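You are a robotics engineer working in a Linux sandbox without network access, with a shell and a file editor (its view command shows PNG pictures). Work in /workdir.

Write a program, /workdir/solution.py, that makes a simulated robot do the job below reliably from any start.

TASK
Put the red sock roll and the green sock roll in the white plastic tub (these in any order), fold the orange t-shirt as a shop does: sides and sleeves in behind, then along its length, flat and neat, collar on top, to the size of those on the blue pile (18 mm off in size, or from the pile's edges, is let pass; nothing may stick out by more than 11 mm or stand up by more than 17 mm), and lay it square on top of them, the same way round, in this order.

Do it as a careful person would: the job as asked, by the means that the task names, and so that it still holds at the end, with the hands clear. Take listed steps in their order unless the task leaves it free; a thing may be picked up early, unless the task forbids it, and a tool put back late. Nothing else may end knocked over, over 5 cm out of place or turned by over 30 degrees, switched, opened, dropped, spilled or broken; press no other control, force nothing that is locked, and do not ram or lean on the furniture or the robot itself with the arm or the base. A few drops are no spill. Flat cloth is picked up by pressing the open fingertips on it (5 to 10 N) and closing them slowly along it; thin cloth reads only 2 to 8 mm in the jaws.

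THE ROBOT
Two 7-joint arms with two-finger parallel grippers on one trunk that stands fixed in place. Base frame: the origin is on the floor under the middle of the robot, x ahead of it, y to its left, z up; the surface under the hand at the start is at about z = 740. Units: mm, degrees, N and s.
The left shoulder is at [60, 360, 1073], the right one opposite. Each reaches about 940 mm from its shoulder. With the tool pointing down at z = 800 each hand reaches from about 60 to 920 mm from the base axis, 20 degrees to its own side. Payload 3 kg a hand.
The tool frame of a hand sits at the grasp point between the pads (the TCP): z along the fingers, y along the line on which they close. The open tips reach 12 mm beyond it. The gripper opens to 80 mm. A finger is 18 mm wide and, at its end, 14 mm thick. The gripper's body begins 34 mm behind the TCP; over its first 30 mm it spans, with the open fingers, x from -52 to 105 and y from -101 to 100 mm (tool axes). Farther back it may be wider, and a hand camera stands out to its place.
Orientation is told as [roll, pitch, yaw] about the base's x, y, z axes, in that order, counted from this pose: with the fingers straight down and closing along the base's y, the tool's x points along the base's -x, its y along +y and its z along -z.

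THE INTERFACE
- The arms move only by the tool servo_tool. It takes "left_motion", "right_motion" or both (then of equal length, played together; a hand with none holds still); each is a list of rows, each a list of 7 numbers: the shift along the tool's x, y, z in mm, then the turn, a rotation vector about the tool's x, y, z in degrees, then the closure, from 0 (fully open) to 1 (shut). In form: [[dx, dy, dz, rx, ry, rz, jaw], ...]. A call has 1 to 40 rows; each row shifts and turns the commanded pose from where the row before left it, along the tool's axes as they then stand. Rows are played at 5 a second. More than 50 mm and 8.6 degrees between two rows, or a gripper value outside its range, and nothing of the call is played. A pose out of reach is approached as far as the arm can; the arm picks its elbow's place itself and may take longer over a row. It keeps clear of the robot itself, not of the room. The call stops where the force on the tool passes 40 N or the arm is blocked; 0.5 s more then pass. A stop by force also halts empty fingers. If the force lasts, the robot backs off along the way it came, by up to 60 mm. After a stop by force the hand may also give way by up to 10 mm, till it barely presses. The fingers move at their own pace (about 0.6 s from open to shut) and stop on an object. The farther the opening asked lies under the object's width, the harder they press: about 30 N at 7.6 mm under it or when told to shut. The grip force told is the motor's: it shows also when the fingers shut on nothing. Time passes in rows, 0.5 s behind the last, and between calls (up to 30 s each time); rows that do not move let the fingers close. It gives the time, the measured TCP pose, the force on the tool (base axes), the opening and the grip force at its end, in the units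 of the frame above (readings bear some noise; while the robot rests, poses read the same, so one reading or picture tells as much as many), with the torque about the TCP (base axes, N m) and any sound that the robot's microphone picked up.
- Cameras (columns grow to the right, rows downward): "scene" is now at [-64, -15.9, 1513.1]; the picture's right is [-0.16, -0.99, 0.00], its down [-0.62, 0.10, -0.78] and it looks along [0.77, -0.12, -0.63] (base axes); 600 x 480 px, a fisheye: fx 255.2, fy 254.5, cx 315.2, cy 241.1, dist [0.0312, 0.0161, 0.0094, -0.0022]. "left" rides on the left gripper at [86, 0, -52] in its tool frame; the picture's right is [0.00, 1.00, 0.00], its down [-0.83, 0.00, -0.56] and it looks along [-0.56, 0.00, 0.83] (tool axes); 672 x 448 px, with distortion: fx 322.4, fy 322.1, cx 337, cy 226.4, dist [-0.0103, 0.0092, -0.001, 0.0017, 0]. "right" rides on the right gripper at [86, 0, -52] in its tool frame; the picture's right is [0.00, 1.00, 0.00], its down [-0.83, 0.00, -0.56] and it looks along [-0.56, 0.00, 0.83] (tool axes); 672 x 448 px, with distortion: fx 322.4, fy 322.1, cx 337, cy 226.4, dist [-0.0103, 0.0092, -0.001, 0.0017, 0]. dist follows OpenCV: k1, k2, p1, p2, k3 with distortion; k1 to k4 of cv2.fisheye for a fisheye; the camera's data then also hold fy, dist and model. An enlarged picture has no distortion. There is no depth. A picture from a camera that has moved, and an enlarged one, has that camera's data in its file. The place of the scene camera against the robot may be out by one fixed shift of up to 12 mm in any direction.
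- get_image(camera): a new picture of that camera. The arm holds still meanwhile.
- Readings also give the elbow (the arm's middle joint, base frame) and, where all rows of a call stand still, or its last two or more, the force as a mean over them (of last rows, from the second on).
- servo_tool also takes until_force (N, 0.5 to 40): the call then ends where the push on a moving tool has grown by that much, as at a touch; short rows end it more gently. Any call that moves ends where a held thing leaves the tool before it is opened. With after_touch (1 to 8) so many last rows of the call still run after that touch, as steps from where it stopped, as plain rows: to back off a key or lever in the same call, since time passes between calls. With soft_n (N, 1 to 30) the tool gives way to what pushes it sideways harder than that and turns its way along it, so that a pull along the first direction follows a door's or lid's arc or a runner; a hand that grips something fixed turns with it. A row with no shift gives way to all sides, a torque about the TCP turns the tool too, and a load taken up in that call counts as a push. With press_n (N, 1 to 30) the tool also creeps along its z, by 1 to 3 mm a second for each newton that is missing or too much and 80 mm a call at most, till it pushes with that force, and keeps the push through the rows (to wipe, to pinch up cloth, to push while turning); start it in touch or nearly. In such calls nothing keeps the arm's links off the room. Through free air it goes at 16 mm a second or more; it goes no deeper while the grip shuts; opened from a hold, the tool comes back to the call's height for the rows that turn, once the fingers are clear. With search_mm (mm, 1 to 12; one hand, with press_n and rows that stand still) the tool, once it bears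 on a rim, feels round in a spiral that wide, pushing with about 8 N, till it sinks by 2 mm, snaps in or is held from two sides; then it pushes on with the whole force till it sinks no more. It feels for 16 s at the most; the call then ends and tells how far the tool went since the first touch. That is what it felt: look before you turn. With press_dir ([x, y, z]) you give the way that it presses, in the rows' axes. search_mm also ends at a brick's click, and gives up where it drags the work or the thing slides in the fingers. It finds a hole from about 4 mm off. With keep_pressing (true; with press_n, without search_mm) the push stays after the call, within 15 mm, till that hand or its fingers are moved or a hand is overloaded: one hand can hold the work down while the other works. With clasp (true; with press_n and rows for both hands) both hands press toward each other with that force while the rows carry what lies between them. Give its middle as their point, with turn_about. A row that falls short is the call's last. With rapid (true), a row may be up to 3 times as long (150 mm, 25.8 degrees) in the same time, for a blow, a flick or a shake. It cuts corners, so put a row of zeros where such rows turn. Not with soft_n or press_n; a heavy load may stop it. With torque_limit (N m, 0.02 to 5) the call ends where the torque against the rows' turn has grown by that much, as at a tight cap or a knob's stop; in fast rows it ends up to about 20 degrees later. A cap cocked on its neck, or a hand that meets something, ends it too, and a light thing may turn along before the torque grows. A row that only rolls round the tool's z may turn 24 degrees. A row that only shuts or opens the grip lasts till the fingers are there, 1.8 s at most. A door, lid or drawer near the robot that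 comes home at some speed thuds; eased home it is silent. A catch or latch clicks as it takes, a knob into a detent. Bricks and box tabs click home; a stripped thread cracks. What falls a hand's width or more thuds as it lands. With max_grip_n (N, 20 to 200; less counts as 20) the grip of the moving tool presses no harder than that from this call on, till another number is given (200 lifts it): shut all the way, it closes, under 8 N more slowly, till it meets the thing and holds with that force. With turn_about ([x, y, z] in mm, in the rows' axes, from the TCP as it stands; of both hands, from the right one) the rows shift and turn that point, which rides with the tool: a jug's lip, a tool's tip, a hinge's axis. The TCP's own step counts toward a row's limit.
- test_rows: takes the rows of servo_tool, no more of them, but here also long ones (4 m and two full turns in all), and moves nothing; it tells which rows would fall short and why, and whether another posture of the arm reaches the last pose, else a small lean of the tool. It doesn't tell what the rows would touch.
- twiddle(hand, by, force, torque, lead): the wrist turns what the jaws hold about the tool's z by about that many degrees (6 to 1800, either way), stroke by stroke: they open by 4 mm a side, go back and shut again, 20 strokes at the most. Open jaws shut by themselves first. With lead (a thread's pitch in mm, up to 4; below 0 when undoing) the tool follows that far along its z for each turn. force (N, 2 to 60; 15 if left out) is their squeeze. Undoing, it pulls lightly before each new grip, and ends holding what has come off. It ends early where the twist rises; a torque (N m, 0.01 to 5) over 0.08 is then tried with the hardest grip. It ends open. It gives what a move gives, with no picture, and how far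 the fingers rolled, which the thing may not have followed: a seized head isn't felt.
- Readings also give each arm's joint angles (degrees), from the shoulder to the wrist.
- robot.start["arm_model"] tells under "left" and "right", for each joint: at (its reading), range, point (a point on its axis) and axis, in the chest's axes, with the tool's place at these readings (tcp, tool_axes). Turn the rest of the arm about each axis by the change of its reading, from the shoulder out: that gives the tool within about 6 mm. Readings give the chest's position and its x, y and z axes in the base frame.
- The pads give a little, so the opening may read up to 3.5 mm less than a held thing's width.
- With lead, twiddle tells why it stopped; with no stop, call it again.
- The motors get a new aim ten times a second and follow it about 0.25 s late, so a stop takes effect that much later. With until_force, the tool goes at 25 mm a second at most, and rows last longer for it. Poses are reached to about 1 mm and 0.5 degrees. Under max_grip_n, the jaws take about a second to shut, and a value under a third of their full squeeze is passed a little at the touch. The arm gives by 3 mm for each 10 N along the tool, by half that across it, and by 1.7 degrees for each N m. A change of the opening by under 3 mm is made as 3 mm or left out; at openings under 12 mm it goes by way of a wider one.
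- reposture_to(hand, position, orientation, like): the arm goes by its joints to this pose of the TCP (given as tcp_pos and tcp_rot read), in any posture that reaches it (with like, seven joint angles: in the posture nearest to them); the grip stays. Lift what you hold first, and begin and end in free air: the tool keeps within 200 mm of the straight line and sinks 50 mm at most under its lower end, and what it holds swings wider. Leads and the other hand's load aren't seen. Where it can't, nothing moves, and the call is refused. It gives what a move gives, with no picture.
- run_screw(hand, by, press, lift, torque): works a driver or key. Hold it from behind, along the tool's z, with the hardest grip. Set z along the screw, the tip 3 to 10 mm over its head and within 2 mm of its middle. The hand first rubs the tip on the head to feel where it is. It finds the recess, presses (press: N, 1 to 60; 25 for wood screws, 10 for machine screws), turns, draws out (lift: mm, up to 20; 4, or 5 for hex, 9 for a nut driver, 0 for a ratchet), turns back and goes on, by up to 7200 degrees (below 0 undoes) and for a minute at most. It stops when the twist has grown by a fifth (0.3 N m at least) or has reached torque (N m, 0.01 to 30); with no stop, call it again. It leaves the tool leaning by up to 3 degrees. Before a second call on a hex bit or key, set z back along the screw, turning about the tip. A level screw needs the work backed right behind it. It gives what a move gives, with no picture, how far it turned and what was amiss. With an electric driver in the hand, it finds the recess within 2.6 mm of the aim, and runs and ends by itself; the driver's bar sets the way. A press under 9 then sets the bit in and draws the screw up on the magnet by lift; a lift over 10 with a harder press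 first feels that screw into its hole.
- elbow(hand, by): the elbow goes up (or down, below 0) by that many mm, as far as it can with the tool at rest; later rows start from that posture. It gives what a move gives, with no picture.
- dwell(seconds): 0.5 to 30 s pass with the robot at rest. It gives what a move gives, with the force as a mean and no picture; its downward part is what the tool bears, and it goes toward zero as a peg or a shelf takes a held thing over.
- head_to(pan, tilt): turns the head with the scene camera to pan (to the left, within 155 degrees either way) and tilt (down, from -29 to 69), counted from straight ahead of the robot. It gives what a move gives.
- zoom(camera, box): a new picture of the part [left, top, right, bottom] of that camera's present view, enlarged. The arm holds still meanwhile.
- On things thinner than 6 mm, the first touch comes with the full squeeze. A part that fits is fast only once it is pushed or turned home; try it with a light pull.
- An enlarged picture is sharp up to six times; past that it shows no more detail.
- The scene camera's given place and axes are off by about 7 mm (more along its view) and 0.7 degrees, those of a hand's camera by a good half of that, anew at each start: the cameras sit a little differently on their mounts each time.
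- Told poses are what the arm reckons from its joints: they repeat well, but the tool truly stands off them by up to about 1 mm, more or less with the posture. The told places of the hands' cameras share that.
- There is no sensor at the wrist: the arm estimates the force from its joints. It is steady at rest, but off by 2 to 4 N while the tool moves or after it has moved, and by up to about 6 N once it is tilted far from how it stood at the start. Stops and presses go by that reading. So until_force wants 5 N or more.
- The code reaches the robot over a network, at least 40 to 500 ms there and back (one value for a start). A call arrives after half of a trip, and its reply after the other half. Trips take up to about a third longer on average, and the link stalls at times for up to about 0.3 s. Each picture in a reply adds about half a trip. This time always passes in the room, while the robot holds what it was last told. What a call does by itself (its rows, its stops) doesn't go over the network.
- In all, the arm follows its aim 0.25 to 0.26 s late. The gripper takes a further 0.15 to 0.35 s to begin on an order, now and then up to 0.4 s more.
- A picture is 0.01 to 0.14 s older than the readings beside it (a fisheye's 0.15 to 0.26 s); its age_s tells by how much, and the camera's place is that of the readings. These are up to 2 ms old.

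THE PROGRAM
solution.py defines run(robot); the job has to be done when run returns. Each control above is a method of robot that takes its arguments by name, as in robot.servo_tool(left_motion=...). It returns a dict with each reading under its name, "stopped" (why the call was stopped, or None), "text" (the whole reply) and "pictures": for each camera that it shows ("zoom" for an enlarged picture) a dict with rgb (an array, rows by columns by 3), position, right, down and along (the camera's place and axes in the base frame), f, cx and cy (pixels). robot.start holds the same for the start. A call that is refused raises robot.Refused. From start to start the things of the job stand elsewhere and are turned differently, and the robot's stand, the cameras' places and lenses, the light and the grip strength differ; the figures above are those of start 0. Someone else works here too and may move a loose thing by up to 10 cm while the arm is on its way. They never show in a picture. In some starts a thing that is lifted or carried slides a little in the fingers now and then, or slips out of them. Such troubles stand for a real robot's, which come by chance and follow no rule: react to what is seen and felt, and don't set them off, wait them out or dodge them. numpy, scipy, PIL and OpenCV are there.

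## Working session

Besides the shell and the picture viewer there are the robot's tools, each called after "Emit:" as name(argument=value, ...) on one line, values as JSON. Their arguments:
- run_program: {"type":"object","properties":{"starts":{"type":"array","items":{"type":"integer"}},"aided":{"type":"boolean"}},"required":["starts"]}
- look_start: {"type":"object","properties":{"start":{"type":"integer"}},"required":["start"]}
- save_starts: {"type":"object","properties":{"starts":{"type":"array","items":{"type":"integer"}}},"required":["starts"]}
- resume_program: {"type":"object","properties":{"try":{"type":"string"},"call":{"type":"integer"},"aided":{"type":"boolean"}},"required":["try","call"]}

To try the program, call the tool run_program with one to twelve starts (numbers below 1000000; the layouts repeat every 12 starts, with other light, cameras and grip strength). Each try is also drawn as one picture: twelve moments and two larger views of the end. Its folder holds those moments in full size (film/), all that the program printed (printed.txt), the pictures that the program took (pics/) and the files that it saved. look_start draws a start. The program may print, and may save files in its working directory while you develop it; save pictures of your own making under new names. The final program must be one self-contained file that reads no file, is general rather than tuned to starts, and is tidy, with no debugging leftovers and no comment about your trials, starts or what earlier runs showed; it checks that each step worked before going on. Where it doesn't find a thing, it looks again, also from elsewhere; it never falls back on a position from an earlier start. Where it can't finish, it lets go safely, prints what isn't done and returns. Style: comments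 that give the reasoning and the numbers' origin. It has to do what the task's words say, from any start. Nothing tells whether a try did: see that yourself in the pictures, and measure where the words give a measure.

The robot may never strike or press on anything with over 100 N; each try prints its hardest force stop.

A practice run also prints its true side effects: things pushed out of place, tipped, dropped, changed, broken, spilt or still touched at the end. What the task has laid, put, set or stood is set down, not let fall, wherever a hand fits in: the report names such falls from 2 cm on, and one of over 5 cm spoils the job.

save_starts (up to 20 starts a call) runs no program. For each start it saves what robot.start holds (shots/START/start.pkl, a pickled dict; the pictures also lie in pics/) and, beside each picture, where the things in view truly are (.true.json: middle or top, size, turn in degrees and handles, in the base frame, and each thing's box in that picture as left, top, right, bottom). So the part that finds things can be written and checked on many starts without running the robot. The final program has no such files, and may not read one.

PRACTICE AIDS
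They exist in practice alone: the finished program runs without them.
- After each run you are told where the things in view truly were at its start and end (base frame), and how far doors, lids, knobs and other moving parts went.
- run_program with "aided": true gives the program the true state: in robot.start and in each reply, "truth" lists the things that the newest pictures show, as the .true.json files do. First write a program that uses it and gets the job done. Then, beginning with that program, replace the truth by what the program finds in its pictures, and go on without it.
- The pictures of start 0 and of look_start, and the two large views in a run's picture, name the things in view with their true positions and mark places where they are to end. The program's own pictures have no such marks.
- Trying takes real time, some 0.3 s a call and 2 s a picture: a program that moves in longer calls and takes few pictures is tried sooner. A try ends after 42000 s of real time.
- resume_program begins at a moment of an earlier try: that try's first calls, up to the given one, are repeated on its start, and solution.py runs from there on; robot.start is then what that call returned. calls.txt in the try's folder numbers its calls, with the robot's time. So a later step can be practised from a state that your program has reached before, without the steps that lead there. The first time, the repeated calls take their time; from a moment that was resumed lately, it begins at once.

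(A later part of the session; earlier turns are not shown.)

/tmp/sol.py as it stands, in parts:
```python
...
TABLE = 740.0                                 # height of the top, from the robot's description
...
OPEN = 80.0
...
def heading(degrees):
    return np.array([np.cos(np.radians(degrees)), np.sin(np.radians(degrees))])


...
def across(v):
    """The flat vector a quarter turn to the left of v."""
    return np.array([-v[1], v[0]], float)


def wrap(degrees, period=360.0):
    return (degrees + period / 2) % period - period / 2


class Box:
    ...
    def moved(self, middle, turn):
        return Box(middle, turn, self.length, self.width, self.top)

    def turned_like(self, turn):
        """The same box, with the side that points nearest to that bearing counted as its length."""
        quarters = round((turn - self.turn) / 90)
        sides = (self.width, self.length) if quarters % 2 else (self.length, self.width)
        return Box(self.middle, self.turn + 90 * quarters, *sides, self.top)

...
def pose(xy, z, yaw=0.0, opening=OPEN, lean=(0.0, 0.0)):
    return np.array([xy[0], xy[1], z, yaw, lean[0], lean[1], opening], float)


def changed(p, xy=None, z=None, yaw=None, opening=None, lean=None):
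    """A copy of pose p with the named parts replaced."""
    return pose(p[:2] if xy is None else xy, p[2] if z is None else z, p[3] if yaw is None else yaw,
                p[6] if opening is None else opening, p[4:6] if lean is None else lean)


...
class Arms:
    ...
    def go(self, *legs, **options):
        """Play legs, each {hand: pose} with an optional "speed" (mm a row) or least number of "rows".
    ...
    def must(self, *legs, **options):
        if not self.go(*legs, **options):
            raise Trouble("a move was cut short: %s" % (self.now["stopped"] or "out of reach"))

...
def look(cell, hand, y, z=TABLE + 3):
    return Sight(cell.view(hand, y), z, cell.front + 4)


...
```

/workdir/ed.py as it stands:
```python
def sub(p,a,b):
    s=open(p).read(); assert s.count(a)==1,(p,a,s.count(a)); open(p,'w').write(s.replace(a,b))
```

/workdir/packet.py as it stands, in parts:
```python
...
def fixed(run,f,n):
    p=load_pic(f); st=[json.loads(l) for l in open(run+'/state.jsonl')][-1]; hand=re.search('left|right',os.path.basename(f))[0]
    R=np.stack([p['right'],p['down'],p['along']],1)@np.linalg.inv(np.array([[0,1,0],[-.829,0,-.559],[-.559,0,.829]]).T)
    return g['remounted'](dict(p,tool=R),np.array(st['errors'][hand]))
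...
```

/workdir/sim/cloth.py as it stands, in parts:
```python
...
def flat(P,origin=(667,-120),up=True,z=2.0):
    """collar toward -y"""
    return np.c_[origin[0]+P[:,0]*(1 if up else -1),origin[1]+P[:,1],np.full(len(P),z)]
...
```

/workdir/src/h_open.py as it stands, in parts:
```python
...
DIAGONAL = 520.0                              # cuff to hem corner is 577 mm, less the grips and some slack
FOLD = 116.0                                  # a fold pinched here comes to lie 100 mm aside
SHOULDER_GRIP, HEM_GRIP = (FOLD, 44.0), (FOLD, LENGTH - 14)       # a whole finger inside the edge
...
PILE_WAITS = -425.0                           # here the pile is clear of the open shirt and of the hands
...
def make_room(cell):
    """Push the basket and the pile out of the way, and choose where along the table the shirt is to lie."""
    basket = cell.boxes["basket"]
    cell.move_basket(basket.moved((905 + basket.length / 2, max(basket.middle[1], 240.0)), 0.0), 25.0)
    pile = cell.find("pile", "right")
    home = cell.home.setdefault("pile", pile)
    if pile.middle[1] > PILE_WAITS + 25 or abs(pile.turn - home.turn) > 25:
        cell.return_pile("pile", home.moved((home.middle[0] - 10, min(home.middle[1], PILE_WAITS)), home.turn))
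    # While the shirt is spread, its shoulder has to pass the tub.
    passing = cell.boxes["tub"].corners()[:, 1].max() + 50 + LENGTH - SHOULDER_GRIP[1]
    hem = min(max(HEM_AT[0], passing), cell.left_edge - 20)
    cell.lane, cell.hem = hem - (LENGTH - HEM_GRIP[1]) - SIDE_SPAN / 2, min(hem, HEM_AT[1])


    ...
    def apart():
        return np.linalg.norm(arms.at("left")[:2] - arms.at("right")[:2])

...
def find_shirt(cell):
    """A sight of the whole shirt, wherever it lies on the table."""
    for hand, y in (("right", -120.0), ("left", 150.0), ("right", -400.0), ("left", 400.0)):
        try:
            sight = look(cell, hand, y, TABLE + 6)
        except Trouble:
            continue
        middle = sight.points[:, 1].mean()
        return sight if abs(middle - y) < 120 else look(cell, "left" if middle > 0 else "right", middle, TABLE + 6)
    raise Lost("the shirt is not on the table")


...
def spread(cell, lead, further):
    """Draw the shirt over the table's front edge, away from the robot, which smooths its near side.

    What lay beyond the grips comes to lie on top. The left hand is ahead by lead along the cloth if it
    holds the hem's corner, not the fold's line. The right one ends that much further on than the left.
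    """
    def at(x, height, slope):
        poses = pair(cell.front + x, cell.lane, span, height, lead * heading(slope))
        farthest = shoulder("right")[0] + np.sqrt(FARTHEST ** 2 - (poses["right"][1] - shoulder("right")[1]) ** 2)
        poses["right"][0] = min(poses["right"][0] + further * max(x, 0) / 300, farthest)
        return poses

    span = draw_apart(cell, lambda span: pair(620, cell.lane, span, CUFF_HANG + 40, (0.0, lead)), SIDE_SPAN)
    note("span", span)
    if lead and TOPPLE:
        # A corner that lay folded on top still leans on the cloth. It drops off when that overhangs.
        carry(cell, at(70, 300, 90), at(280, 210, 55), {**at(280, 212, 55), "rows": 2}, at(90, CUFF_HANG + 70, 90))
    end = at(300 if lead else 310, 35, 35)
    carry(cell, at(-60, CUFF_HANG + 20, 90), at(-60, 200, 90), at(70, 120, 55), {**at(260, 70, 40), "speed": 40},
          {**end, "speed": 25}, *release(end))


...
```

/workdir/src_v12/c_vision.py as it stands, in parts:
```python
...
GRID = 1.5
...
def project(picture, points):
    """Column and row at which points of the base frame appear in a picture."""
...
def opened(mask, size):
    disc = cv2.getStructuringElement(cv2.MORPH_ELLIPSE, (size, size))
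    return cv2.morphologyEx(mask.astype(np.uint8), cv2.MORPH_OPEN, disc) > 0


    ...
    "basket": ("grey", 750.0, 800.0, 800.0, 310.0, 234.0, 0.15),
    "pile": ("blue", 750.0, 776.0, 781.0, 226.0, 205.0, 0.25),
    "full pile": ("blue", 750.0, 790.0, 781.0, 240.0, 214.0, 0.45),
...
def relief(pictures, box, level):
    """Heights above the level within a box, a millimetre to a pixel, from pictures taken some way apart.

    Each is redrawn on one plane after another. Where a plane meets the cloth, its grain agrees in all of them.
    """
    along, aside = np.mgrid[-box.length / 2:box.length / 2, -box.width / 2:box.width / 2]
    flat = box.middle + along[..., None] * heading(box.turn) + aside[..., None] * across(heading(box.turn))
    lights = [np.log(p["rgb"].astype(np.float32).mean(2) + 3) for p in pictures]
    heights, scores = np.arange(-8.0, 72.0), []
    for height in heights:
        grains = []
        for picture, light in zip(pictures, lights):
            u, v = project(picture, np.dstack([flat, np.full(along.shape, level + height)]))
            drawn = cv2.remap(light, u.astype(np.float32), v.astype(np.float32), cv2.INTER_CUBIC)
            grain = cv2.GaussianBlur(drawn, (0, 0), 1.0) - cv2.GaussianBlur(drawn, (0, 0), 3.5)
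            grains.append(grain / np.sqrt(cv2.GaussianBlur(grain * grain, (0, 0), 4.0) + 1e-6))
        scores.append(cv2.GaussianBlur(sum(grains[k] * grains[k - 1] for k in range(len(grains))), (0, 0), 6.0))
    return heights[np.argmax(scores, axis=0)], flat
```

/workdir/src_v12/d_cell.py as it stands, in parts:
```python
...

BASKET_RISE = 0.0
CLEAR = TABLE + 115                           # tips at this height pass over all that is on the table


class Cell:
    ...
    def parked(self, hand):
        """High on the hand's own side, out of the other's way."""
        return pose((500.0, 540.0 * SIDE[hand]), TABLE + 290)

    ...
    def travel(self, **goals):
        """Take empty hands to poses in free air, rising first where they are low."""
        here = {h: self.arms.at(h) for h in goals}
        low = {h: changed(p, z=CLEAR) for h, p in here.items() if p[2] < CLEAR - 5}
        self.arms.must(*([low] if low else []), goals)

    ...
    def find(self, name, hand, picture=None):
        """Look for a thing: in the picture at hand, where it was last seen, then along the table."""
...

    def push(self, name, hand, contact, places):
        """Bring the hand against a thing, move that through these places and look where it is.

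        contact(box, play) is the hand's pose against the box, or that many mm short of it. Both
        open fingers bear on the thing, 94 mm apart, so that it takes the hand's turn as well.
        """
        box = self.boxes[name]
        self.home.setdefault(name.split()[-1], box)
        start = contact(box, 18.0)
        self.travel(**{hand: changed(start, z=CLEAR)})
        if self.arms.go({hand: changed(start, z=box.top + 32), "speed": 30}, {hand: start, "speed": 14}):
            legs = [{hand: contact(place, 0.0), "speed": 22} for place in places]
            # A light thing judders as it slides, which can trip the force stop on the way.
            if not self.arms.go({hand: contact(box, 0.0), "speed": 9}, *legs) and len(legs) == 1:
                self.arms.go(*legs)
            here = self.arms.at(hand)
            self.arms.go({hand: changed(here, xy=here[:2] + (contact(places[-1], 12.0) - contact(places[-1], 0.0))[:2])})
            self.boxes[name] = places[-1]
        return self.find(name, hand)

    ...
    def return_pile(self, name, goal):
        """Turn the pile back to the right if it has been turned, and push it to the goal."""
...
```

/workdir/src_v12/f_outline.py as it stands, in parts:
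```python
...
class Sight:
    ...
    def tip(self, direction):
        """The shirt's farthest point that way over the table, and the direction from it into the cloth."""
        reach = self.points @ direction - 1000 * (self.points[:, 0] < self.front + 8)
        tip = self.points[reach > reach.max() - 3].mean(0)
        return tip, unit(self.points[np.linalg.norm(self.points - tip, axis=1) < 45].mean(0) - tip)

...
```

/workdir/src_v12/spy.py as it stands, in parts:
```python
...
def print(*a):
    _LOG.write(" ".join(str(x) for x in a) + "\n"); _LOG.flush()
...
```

View /workdir/view/a.png

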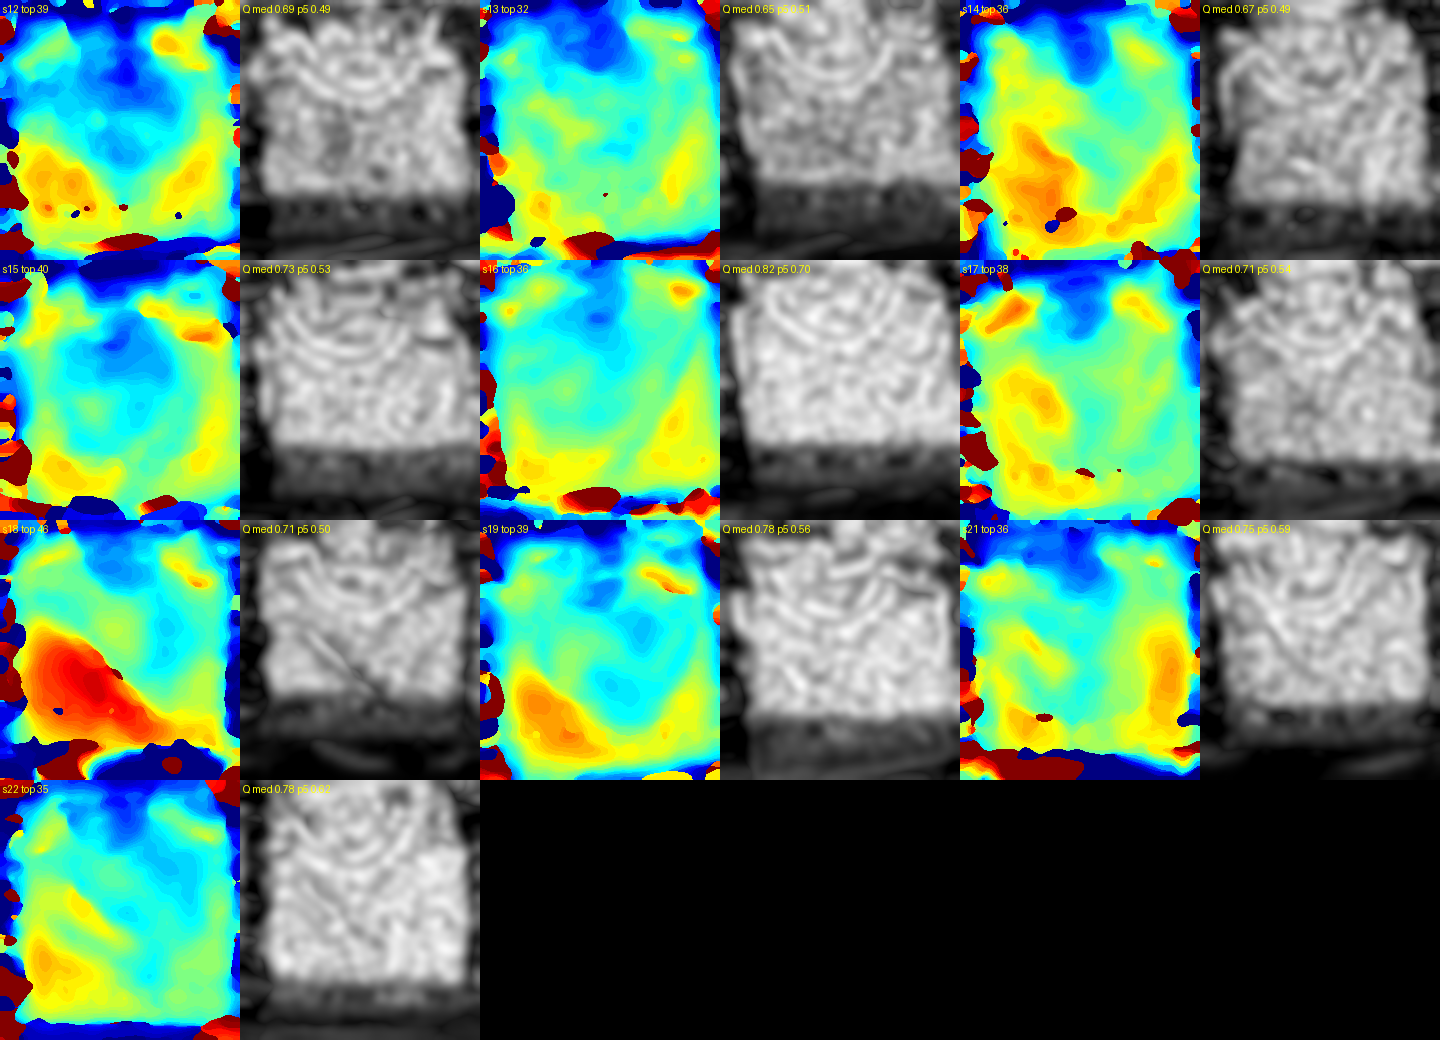

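```bash
cd /workdir; cat > e1.py <<'E'
from ed import sub
import re
# ---- vision
sub('src/c_vision.py','''    """Heights above the level within a box, a millimetre to a pixel, from pictures taken some way apart.

    Each is redrawn on one plane after another. Where a plane meets the cloth, its grain agrees in all of them.
    """''','''    """Flat points within a box and the cloth's height above the level there, from three pictures taken apart.

    Each is redrawn on one plane after another. Where a plane meets the cloth, its grain agrees in all of them.
    """''')
sub('src/c_vision.py','''        scores.append(cv2.GaussianBlur(sum(grains[k] * grains[k - 1] for k in range(len(grains))), (0, 0), 6.0))
    return heights[np.argmax(scores, axis=0)], flat
''','''        scores.append(cv2.GaussianBlur(np.mean([grains[k] * grains[k - 1] for k in range(3)], axis=0), (0, 0), 6.0))
    # A true match scores 0.5 to 0.8, a chance one about 0.2. The median takes out lone errors.
    sure = opened(np.max(scores, axis=0) > 0.38, 7)
    best = cv2.medianBlur(np.where(sure, np.argmax(scores, axis=0), 0).astype(np.uint8), 9)
    return flat[sure], heights[best[sure]]
''')
sub('src/c_vision.py','heights, scores = np.arange(-8.0, 72.0), []','heights, scores = np.arange(0.0, 80.0), []')
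sub('src/c_vision.py','"pile": ("blue", 750.0, 776.0, 781.0, 226.0, 205.0, 0.25),','"pile": ("blue", 750.0, 776.0, 781.0, 230.0, 207.0, 0.2),')

# ---- cell
s=open('src/d_cell.py').read()
s=s.replace('BASKET_RISE = 0.0\n','')
s=s[:s.index('    def push(self')]+'''    def push(self, name, hand, contact, goal):
        """Bring the hand against a thing, push that to the box goal and look where it is.

        contact(box, play) is the hand's pose against the box, or that many mm short of it. Both
        open fingers bear on the thing, 94 mm apart, so that it takes the hand's turn as well.
        """
        arms, box = self.arms, self.boxes[name]
        self.home.setdefault(name.split()[-1], box)
        start, end = contact(box, 18.0), contact(goal, 0.0)
        self.travel(**{hand: changed(start, z=CLEAR + 20)})
        arms.must({hand: changed(start, z=box.top + 40), "speed": 30})
        if arms.go({hand: start}, until_force=12):
            arms.go({hand: contact(box, 0.0), "speed": 9})
            # A light thing judders as it slides, which can trip the force stop. One that is blocked gets no farther.
            for _ in range(4):
                before = arms.at(hand)
                if arms.go({hand: end, "speed": 11}) or np.linalg.norm(arms.at(hand)[:2] - before[:2]) < 10:
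                    break
            here = arms.at(hand)
            arms.go({hand: changed(here, xy=here[:2] + (contact(goal, 12.0) - end)[:2])})
            self.boxes[name] = goal.moved(goal.middle + here[:2] - end[:2], goal.turn)
        return self.find(name, hand)

    def move_basket(self, goal, within):
        """Push the empty basket away by its near wall, or draw it back by the inside of that wall."""
        def contact(box, play):
            # Half a finger is 9 mm. The tips reach 22 mm below the rim, so the body stays above it.
            beyond = -7 - play if way[0] > 0 else 20 + play
            return pose(box.middle + (beyond - box.length / 2) * heading(box.turn), box.top - 22, box.turn)

        for _ in range(3):
            way = goal.middle - self.boxes["basket"].middle
            if np.linalg.norm(way) > within:
                self.push("basket", "left", contact, goal)

    def push_pile(self, name, face, goal):
        """Push the pile by its lower shirt, which carries what lies on it. The face is counted in quarter turns from the fold's."""
        # The folded shirts narrow toward the fold, so their sides slant by about 4 degrees.
        slant = (0, 86, 180, -86)[face]
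        # The lean keeps all but the tips off the upper layers, and a full pile has more of them. The wrist
        # cannot wind so far that the camera is always on the outside, and over the pile it needs more lean.
        flip, lean = (0, 15.0) if wrap(goal.turn + slant) > -45 else (180, 22.0)
        lean += 9.0 * (name == "full pile")

        def contact(box, play):
            inward = wrap(box.turn + slant)
            xy = box.middle - (PILE_SIZE[face % 2] / 2 + 4 + play) * heading(inward)
            return pose(xy, TABLE + 11, inward + flip, OPEN, lean * heading(inward))

        seen = self.push(name, "right", contact, goal)
        self.boxes["pile"] = self.boxes["pile"].moved(seen.middle, seen.turn)

    def move_pile(self, name, goal, within):
        """Push the pile until it is seen within that many mm of the box goal, and half as many degrees."""
        self.travel(left=self.parked("left"))
        for _ in range(4):
            box = self.boxes[name] = self.boxes["pile"]
            way = goal.middle - box.middle
            if np.linalg.norm(way) < within and abs(goal.turn - box.turn) < within / 2:
                return
            # The far face is out of reach.
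            face = max((k for k in range(4) if heading(box.turn + 90 * k)[0] > -0.7), key=lambda k: way @ heading(box.turn + 90 * k))
            inward = heading(goal.turn + 90 * face)
            # It takes a run to steer the pile or to turn it. What is too much is pushed back next.
            run = max(1.5 * abs(way @ across(inward)), 2.5 * abs(goal.turn - box.turn))
            extra = max(0.0, run - way @ inward) if abs(inward[1]) > 0.7 else 0.0
            self.push_pile(name, face, goal.moved(goal.middle + extra * inward, goal.turn))
'''
s=s.replace('''CLEAR = TABLE + 115                           # tips at this height pass over all that is on the table
''','''CLEAR = TABLE + 115                           # tips at this height pass over all that is on the table
PILE_SIZE = (241.0, 214.0)                    # the pile's footprint as seen, and the rounds of its edges
''')
open('src/d_cell.py','w').write(s)

# ---- outline
sub('src/f_outline.py','''        tip = self.points[reach > reach.max() - 3].mean(0)
''','''        close = np.linalg.norm(self.points - self.points[np.argmax(reach)], axis=1) < 30
        tip = self.points[close & (reach > reach.max() - 3)].mean(0)
''')

# ---- opening
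sub('src/h_open.py','FOLD = 116.0                                  # a fold pinched here comes to lie 100 mm aside','FOLD = 114.0                                  # a fold pinched here comes to lie 102 mm aside')
sub('src/h_open.py','    if lead and TOPPLE:','    if lead:')
sub('src/h_open.py','''        cell.return_pile("pile", home.moved((home.middle[0] - 10, min(home.middle[1], PILE_WAITS)), home.turn))''','''        cell.move_pile("pile", home.moved((home.middle[0] - 10, min(home.middle[1], PILE_WAITS)), home.turn), 25.0)''')
sub('src/h_open.py','''        middle = sight.points[:, 1].mean()
        return sight if abs(middle - y) < 120 else look(cell, "left" if middle > 0 else "right", middle, TABLE + 6)
''','''        # Even in a heap the shirt covers 20000 mm2. What lies to the right of the pile is past the table's end.
        middle, area = sight.points[:, 1].mean(), (sight.points[:, 0] > cell.front).sum() * GRID ** 2
        if area > 8000 and middle > cell.boxes["pile"].middle[1] - 120:
            return sight if abs(middle - y) < 120 else look(cell, "left" if middle > 0 else "right", middle, TABLE + 6)
''')
E
python3 e1.py; grep -n "slide_pile\|return_pile\|turn_pile" src/[a-y]_*.py; cat fake.py; cat > t_col.py <<'E'
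from packet import *
from scipy.ndimage import map_coordinates
ims=[];lab=[]
for s in range(12,24):
    run='runs/025_start%d'%s
    for n,c,t,f in before(run,'pile ['):
        p=fixed(run,f,n); b=g['find_box'](p,'pile')
        if b is None: continue
        b=b.turned_like(0.0)
        light=np.log(p['rgb'].astype(np.float32).mean(2)+3)
        def band(turn,w,d):
            lie=g['Lie'](b.middle+(b.length if round((turn-b.turn)/90)%2==0 else b.width)/2*g['heading'](turn),turn+180)
            a=np.radians(np.arange(-60,61,2.0)); flat=lie.at(np.c_[w*np.sin(a),d*np.cos(a)])
            u,v=project(p,np.c_[flat,np.full(len(flat),b.top)]); return np.median(map_coordinates(light,[v,u],order=1))
        print(s,[round(band(b.turn,55+k,65+k)-band(b.turn,85,95),2) for k in range(-30,25,4)],'|',[round(max((band(b.turn+90*q,55+k-16,65+k-16)+band(b.turn+90*q,55+k+16,65+k+16))/2-band(b.turn+90*q,55+k,65+k) for k in range(-12,9,2)),2) for q in range(4)])
E
python3 t_col.py
```

```text
src/i_fold.py:165:    cell.slide_pile("pile", goal, 16.0)
src/j_run.py:39:    cell.return_pile("full pile", cell.home["pile"])
src/j_run.py:64:        cell.return_pile("full pile", cell.home["pile"])
"""kinematic stand-in for the robot, with drawn pictures: checks code paths and reach only"""
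import sys, glob, pickle, numpy as np, cv2, kin
from scipy.spatial.transform import Rotation as Rot
from layouts import L
def load(tail):
    g={}; src=''.join(open(f).read() for f in sorted(glob.glob('/workdir/src/[a-y]_*.py')))+(open('/workdir/src/starts.py').read()+open(tail).read() if tail else '')
    open('/tmp/sol.py','w').write(src); exec(compile(src,'/tmp/sol.py','exec'),g); return g
DOWN=np.diag([-1.,1,-1])
class Fake:
    class Refused(Exception): pass
    def __init__(s,g,n,ik=True):
        s.g=g; s.start=pickle.load(open(f'/workdir/shots/{n}/start.pkl','rb')); s.ik=ik
        s.p={h:np.array(s.start[h+'_tcp_pos'],float) for h in('left','right')}; s.R={h:DOWN.copy() for h in s.p}; s.w={h:80. for h in s.p}; s.q={h:None for h in s.p}
        B=g['Box']; l=dict(L[n]); l.setdefault('pile',(678,-334,-90))
        s.box={'pile':B(l['pile'][:2],l['pile'][2]+90,226,205,781),'basket':B(l['basket'][:2],l['basket'][2]+90,310,234,800),'tub':B(l['tub'][:2],l['tub'][2],182,129,785)}
        s.edge=l['pile'][1]+910; s.shirt=s.box['basket'].middle+np.array([[-90,-70],[90,-70],[90,70],[-90,70]]); s.z=780; s.t=0; s.grip=4.0
    def reply(s):
        r={'stopped':None,'text':'','time':s.t}
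        for h in s.p:
            r[h+'_tcp_pos']=s.p[h].copy(); r[h+'_tcp_rot']=Rot.from_matrix(s.R[h]@DOWN).as_euler('xyz',degrees=True); r[h+'_width']=s.w[h]; r[h+'_ft_force']=[0,0,0]; r[h+'_elbow']=[0,0,0]
        return r
    def servo_tool(s,left_motion=None,right_motion=None,**k):
        M={h:m for h,m in(('left',left_motion),('right',right_motion)) if m}; n=len(next(iter(M.values()))); assert n<=40 and all(len(m)==n for m in M.values())
        for i in range(n):
            for h,m in M.items():
                r=np.array(m[i]); assert np.linalg.norm(r[:3])<=50 and np.linalg.norm(r[3:6])<=8.6,(h,r)
                s.p[h]=s.p[h]+s.R[h]@r[:3]; s.R[h]=s.R[h]@Rot.from_rotvec(r[3:6],degrees=True).as_matrix(); s.w[h]=max(80*(1-r[6]),s.grip)
                if s.ik and np.abs(r[:6]).max()>0.01:
                    s.q[h],e,a,_=kin.ik(h,s.p[h],s.R[h],s.q[h],it=22)
                    if e>3 or a>2: print('  !! IK',h,np.round(s.p[h]),np.round(Rot.from_matrix(s.R[h]@DOWN).as_euler('xyz',degrees=True)),'err %.0f %.0f'%(e,a),np.round(s.q[h]))
                P=s.p[h]+s.g['BODY']@s.R[h].T
                c=min([P[P[:,0]>520,2].min(initial=999)-740]+[np.maximum(b.gap(P),P[:,2]-b.top).min() for b in s.box.values()])
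                if c<3: print('  !! body',h,np.round(s.p[h]),'%.0f'%c)
            d=np.linalg.norm(s.p['left']-s.p['right'])
            if d<250 and not getattr(s,'close',0): print('  !! hands %.0f'%d,np.round(s.p['left']),np.round(s.p['right']))
            if getattr(s,'close',0) and d<260 and len(M)==2:
                import t_clash
                if i%2==0 or i==n-1: print('   ',*[np.round(np.r_[s.p[h],np.degrees(np.arcsin(s.R[h][:2,2]))]).astype(int) for h in s.p],' '.join(t_clash.rep(s.q['left'],s.q['right']).split()[:4]))
        s.t+=n*0.2+1.0
        return s.reply()
    def elbow(s,**k): return s.reply()
    def reposture_to(s,hand,position,orientation,like):
        s.p[hand]=np.array(position); s.R[hand]=Rot.from_euler('xyz',orientation,degrees=True).as_matrix()@DOWN
        s.q[hand],e,a,_=kin.ik(hand,s.p[hand],s.R[hand],like)
        if e>3 or a>2: print('  !! reposture',hand,np.round(position),e,a)
        s.t+=3; return s.reply()
    def get_image(s,camera):
        R=s.R[camera]; pic=dict(position=s.p[camera]+R@[86,0,-52],right=R@[0,1,0],down=R@[-.829,0,-.559],along=R@[-.559,0,.829],f=322.,cx=337.,cy=226.)
        im=np.full((448,672,3),60,np.uint8)
        def poly(P,z,c):
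            P=np.asarray(P,float); P=np.vstack([np.linspace(a,b,12) for a,b in zip(P,np.roll(P,-1,0))]); Q=np.c_[P,np.full(len(P),z)]
            Q=Q[(Q-pic['position'])@pic['along']>20]
            if len(Q)>2: cv2.fillPoly(im,[np.round(np.clip(np.stack(s.g['project'](pic,Q),1),-5000,5000)*16).astype(np.int32)],c,cv2.LINE_AA,4)
        poly([[530,s.edge],[1370,s.edge],[1370,s.edge-1200],[530,s.edge-1200]],740,(160,128,92))
        for n,c in(('pile',(70,92,122)),('basket',(130,128,120)),('tub',(190,188,176))):
            for z in np.linspace(745,s.box[n].top,5): poly(s.box[n].corners(),z,c)
        poly(s.shirt,s.z,(210,143,66)); pic['rgb']=im; s.last=im
        return dict(s.reply(),pictures={camera:pic})
def stage(g,f):
    half=g['NECK']+g['SHOULDER']+g['CUFF']+[(187,200),(180,260),(180,g['LENGTH'])]; full=np.array(half+g['mirrored'](half),float); Lie=g['Lie']
    def after(name,fn,before=None):
        old=g[name]
        def new(*a,**k):
            print('>>',name,'t=%.0f'%f.t)
            if before: before(*a)
            r=old(*a,**k); fn(*a); return r
        g[name]=new
    def put(P,z=743): f.shirt=P; f.z=z
    g['mount_errors']=lambda p:{h:np.zeros(6) for h in f.p}; g['put_socks_away']=lambda c:c.find('tub','right')
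    y=f.box['basket'].middle[1]-117
    oc=g['carry']
    def carry(cell,*l,**k):
        if f.z==780: put(np.array([[650,y-330],[740,y-200],[700,y-60],[580,y-100]]))
        return oc(cell,*l,**k)
    g['carry']=carry
    after('take_end',lambda *a:0,lambda *a:put(np.array([[690,130],[700,-50],[600,-200],[590,0]])))
    after('lay_diagonal',lambda c,y,s:put(Lie((612,y-142),38).at(full)))
    after('spread',lambda c,lead,fur:put(Lie((745,c.lane-257),88).at(np.clip(full,(-999,0),(130,999))) if lead else Lie((808,c.lane-250),95).at(np.clip(full,(-999,0),(107,999)))))
    strip=lambda y:put(Lie((653,y),90).at(np.clip(full,(-105,0),(105,999))))
    after('fold_near_side',lambda c,*a:strip(c.hem-485))
    after('see_collar',lambda *a:0,lambda *a:strip(-18))
    after('fold_in_half',lambda c,*a:(put(g['Box']((653,104),90,244,214,0).corners(),754),setattr(f,'close',0)),lambda *a:setattr(f,'close',1))
    after('left_behind',lambda *a:0,lambda *a:put(g['Box']((653,200),90,240,206,0).corners(),754))
    after('turn_onto_pile',lambda *a:(put(f.box['pile'].corners(),795),setattr(f,'close',0)),lambda *a:setattr(f,'close',1))
    g['Sight'].ring=lambda s,lie:0.08 if lie.turn<92 or lie.turn>150 else 0.0; g['peek']=lambda *a:0
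    g['_CELL']=[]; oi=g['Cell'].__init__
    g['Cell'].__init__=lambda s,r:(oi(s,r),g['_CELL'].append(s))[0]; g['socks_in_tub']=lambda *a:[1,2]
    sl=g['Cell'].push
    def push(self,name,hand,contact,places):
        goal=places[-1]; print('>> push',name,np.round(goal.middle),'%.0f'%goal.turn,'t=%.0f'%f.t); full=name; name=name.split()[-1]
        keep=f.box.pop(name); fd=self.find
        def find(*a): 
            if name=='pile' and f.z>790: f.shirt=keep.moved(goal.middle,goal.turn).corners()
            f.box[name]=keep.moved(goal.middle,goal.turn); del self.find; return fd(*a)
        self.find=find; return sl(self,full,hand,contact,places)
    g['Cell'].push=push
if __name__=='__main__':
    np.set_printoptions(precision=1,suppress=True,linewidth=200)
    for n in map(int,sys.argv[2:]):
        print('=====',n); g=load(sys.argv[1] if sys.argv[1]!='-' else None); f=Fake(g,n); stage(g,f)
        try: g['run'](f)
        except KeyError as e: print('KeyError',e); cv2.imwrite('/workdir/view/m.png',f.last[...,::-1])
        print('t=%.0f'%f.t)
12 [np.float32(0.05), np.float32(0.07), np.float32(0.07), np.float32(0.08), np.float32(0.04), np.float32(-0.01), np.float32(-0.01), np.float32(-0.06), np.float32(-0.1), np.float32(-0.15), np.float32(-0.16), np.float32(0.01), np.float32(-0.01), np.float32(-0.0)] | [np.float32(0.17), np.float32(0.04), np.float32(0.05), np.float32(0.01)]
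13 [np.float32(0.05), np.float32(0.07), np.float32(0.1), np.float32(0.08), np.float32(0.06), np.float32(-0.0), np.float32(-0.03), np.float32(-0.05), np.float32(-0.09), np.float32(-0.14), np.float32(-0.18), np.float32(-0.07), np.float32(0.01), np.float32(0.01)] | [np.float32(0.17), np.float32(0.05), np.float32(0.04), np.float32(0.02)]
14 [np.float32(-0.05), np.float32(-0.04), np.float32(-0.0), np.float32(0.02), np.float32(-0.0), np.float32(-0.05), np.float32(-0.07), np.float32(-0.12), np.float32(-0.15), np.float32(-0.18), np.float32(-0.18), np.float32(-0.04), np.float32(-0.02), np.float32(-0.02)] | [np.float32(0.16), np.float32(0.02), np.float32(0.02), np.float32(0.01)]
15 [np.float32(-0.02), np.float32(0.01), np.float32(0.04), np.float32(0.03), np.float32(0.01), np.float32(-0.03), np.float32(-0.05), np.float32(-0.1), np.float32(-0.14), np.float32(-0.18), np.float32(-0.19), np.float32(-0.07), np.float32(-0.01), np.float32(-0.02)] | [np.float32(0.16), np.float32(0.02), np.float32(0.05), np.float32(0.01)]
16 [np.float32(0.0), np.float32(0.03), np.float32(0.06), np.float32(0.06), np.float32(0.02), np.float32(-0.02), np.float32(-0.03), np.float32(-0.09), np.float32(-0.12), np.float32(-0.15), np.float32(-0.19), np.float32(-0.08), np.float32(-0.0), np.float32(-0.01)] | [np.float32(0.16), np.float32(0.02), np.float32(0.03), np.float32(0.01)]
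17 [np.float32(0.0), np.float32(0.04), np.float32(0.05), np.float32(0.03), np.float32(0.01), np.float32(-0.02), np.float32(-0.05), np.float32(-0.1), np.float32(-0.13), np.float32(-0.18), np.float32(-0.17), np.float32(-0.04), np.float32(-0.01), np.float32(-0.01)] | [np.float32(0.17), np.float32(0.02), np.float32(0.03), np.float32(0.01)]
18 [np.float32(0.17), np.float32(0.19), np.float32(0.18), np.float32(0.17), np.float32(0.13), np.float32(0.1), np.float32(0.06), np.float32(0.05), np.float32(-0.03), np.float32(-0.05), np.float32(-0.13), np.float32(-0.09), np.float32(-0.0), np.float32(0.01)] | [np.float32(0.13), np.float32(0.04), np.float32(0.04), np.float32(0.03)]
19 [np.float32(0.03), np.float32(0.05), np.float32(0.07), np.float32(0.07), np.float32(0.04), np.float32(-0.0), np.float32(-0.04), np.float32(-0.07), np.float32(-0.11), np.float32(-0.15), np.float32(-0.2), np.float32(-0.07), np.float32(-0.01), np.float32(-0.01)] | [np.float32(0.15), np.float32(0.04), np.float32(0.02), np.float32(0.02)]
20 [np.float32(0.1), np.float32(0.12), np.float32(0.12), np.float32(0.11), np.float32(0.06), np.float32(0.03), np.float32(0.01), np.float32(-0.04), np.float32(-0.08), np.float32(-0.14), np.float32(-0.18), np.float32(0.02), np.float32(0.01), np.float32(0.01)] | [np.float32(0.18), np.float32(0.03), np.float32(0.06), np.float32(0.03)]
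21 [np.float32(0.0), np.float32(0.03), np.float32(0.05), np.float32(0.04), np.float32(0.03), np.float32(-0.0), np.float32(-0.02), np.float32(-0.09), np.float32(-0.12), np.float32(-0.14), np.float32(-0.18), np.float32(-0.06), np.float32(-0.01), np.float32(-0.01)] | [np.float32(0.15), np.float32(0.02), np.float32(0.06), np.float32(0.01)]
22 [np.float32(0.07), np.float32(0.09), np.float32(0.1), np.float32(0.08), np.float32(0.04), np.float32(-0.04), np.float32(-0.06), np.float32(-0.08), np.float32(-0.1), np.float32(-0.18), np.float32(-0.19), np.float32(-0.06), np.float32(0.01), np.float32(-0.03)] | [np.float32(0.16), np.float32(0.03), np.float32(0.07), np.float32(0.03)]
```

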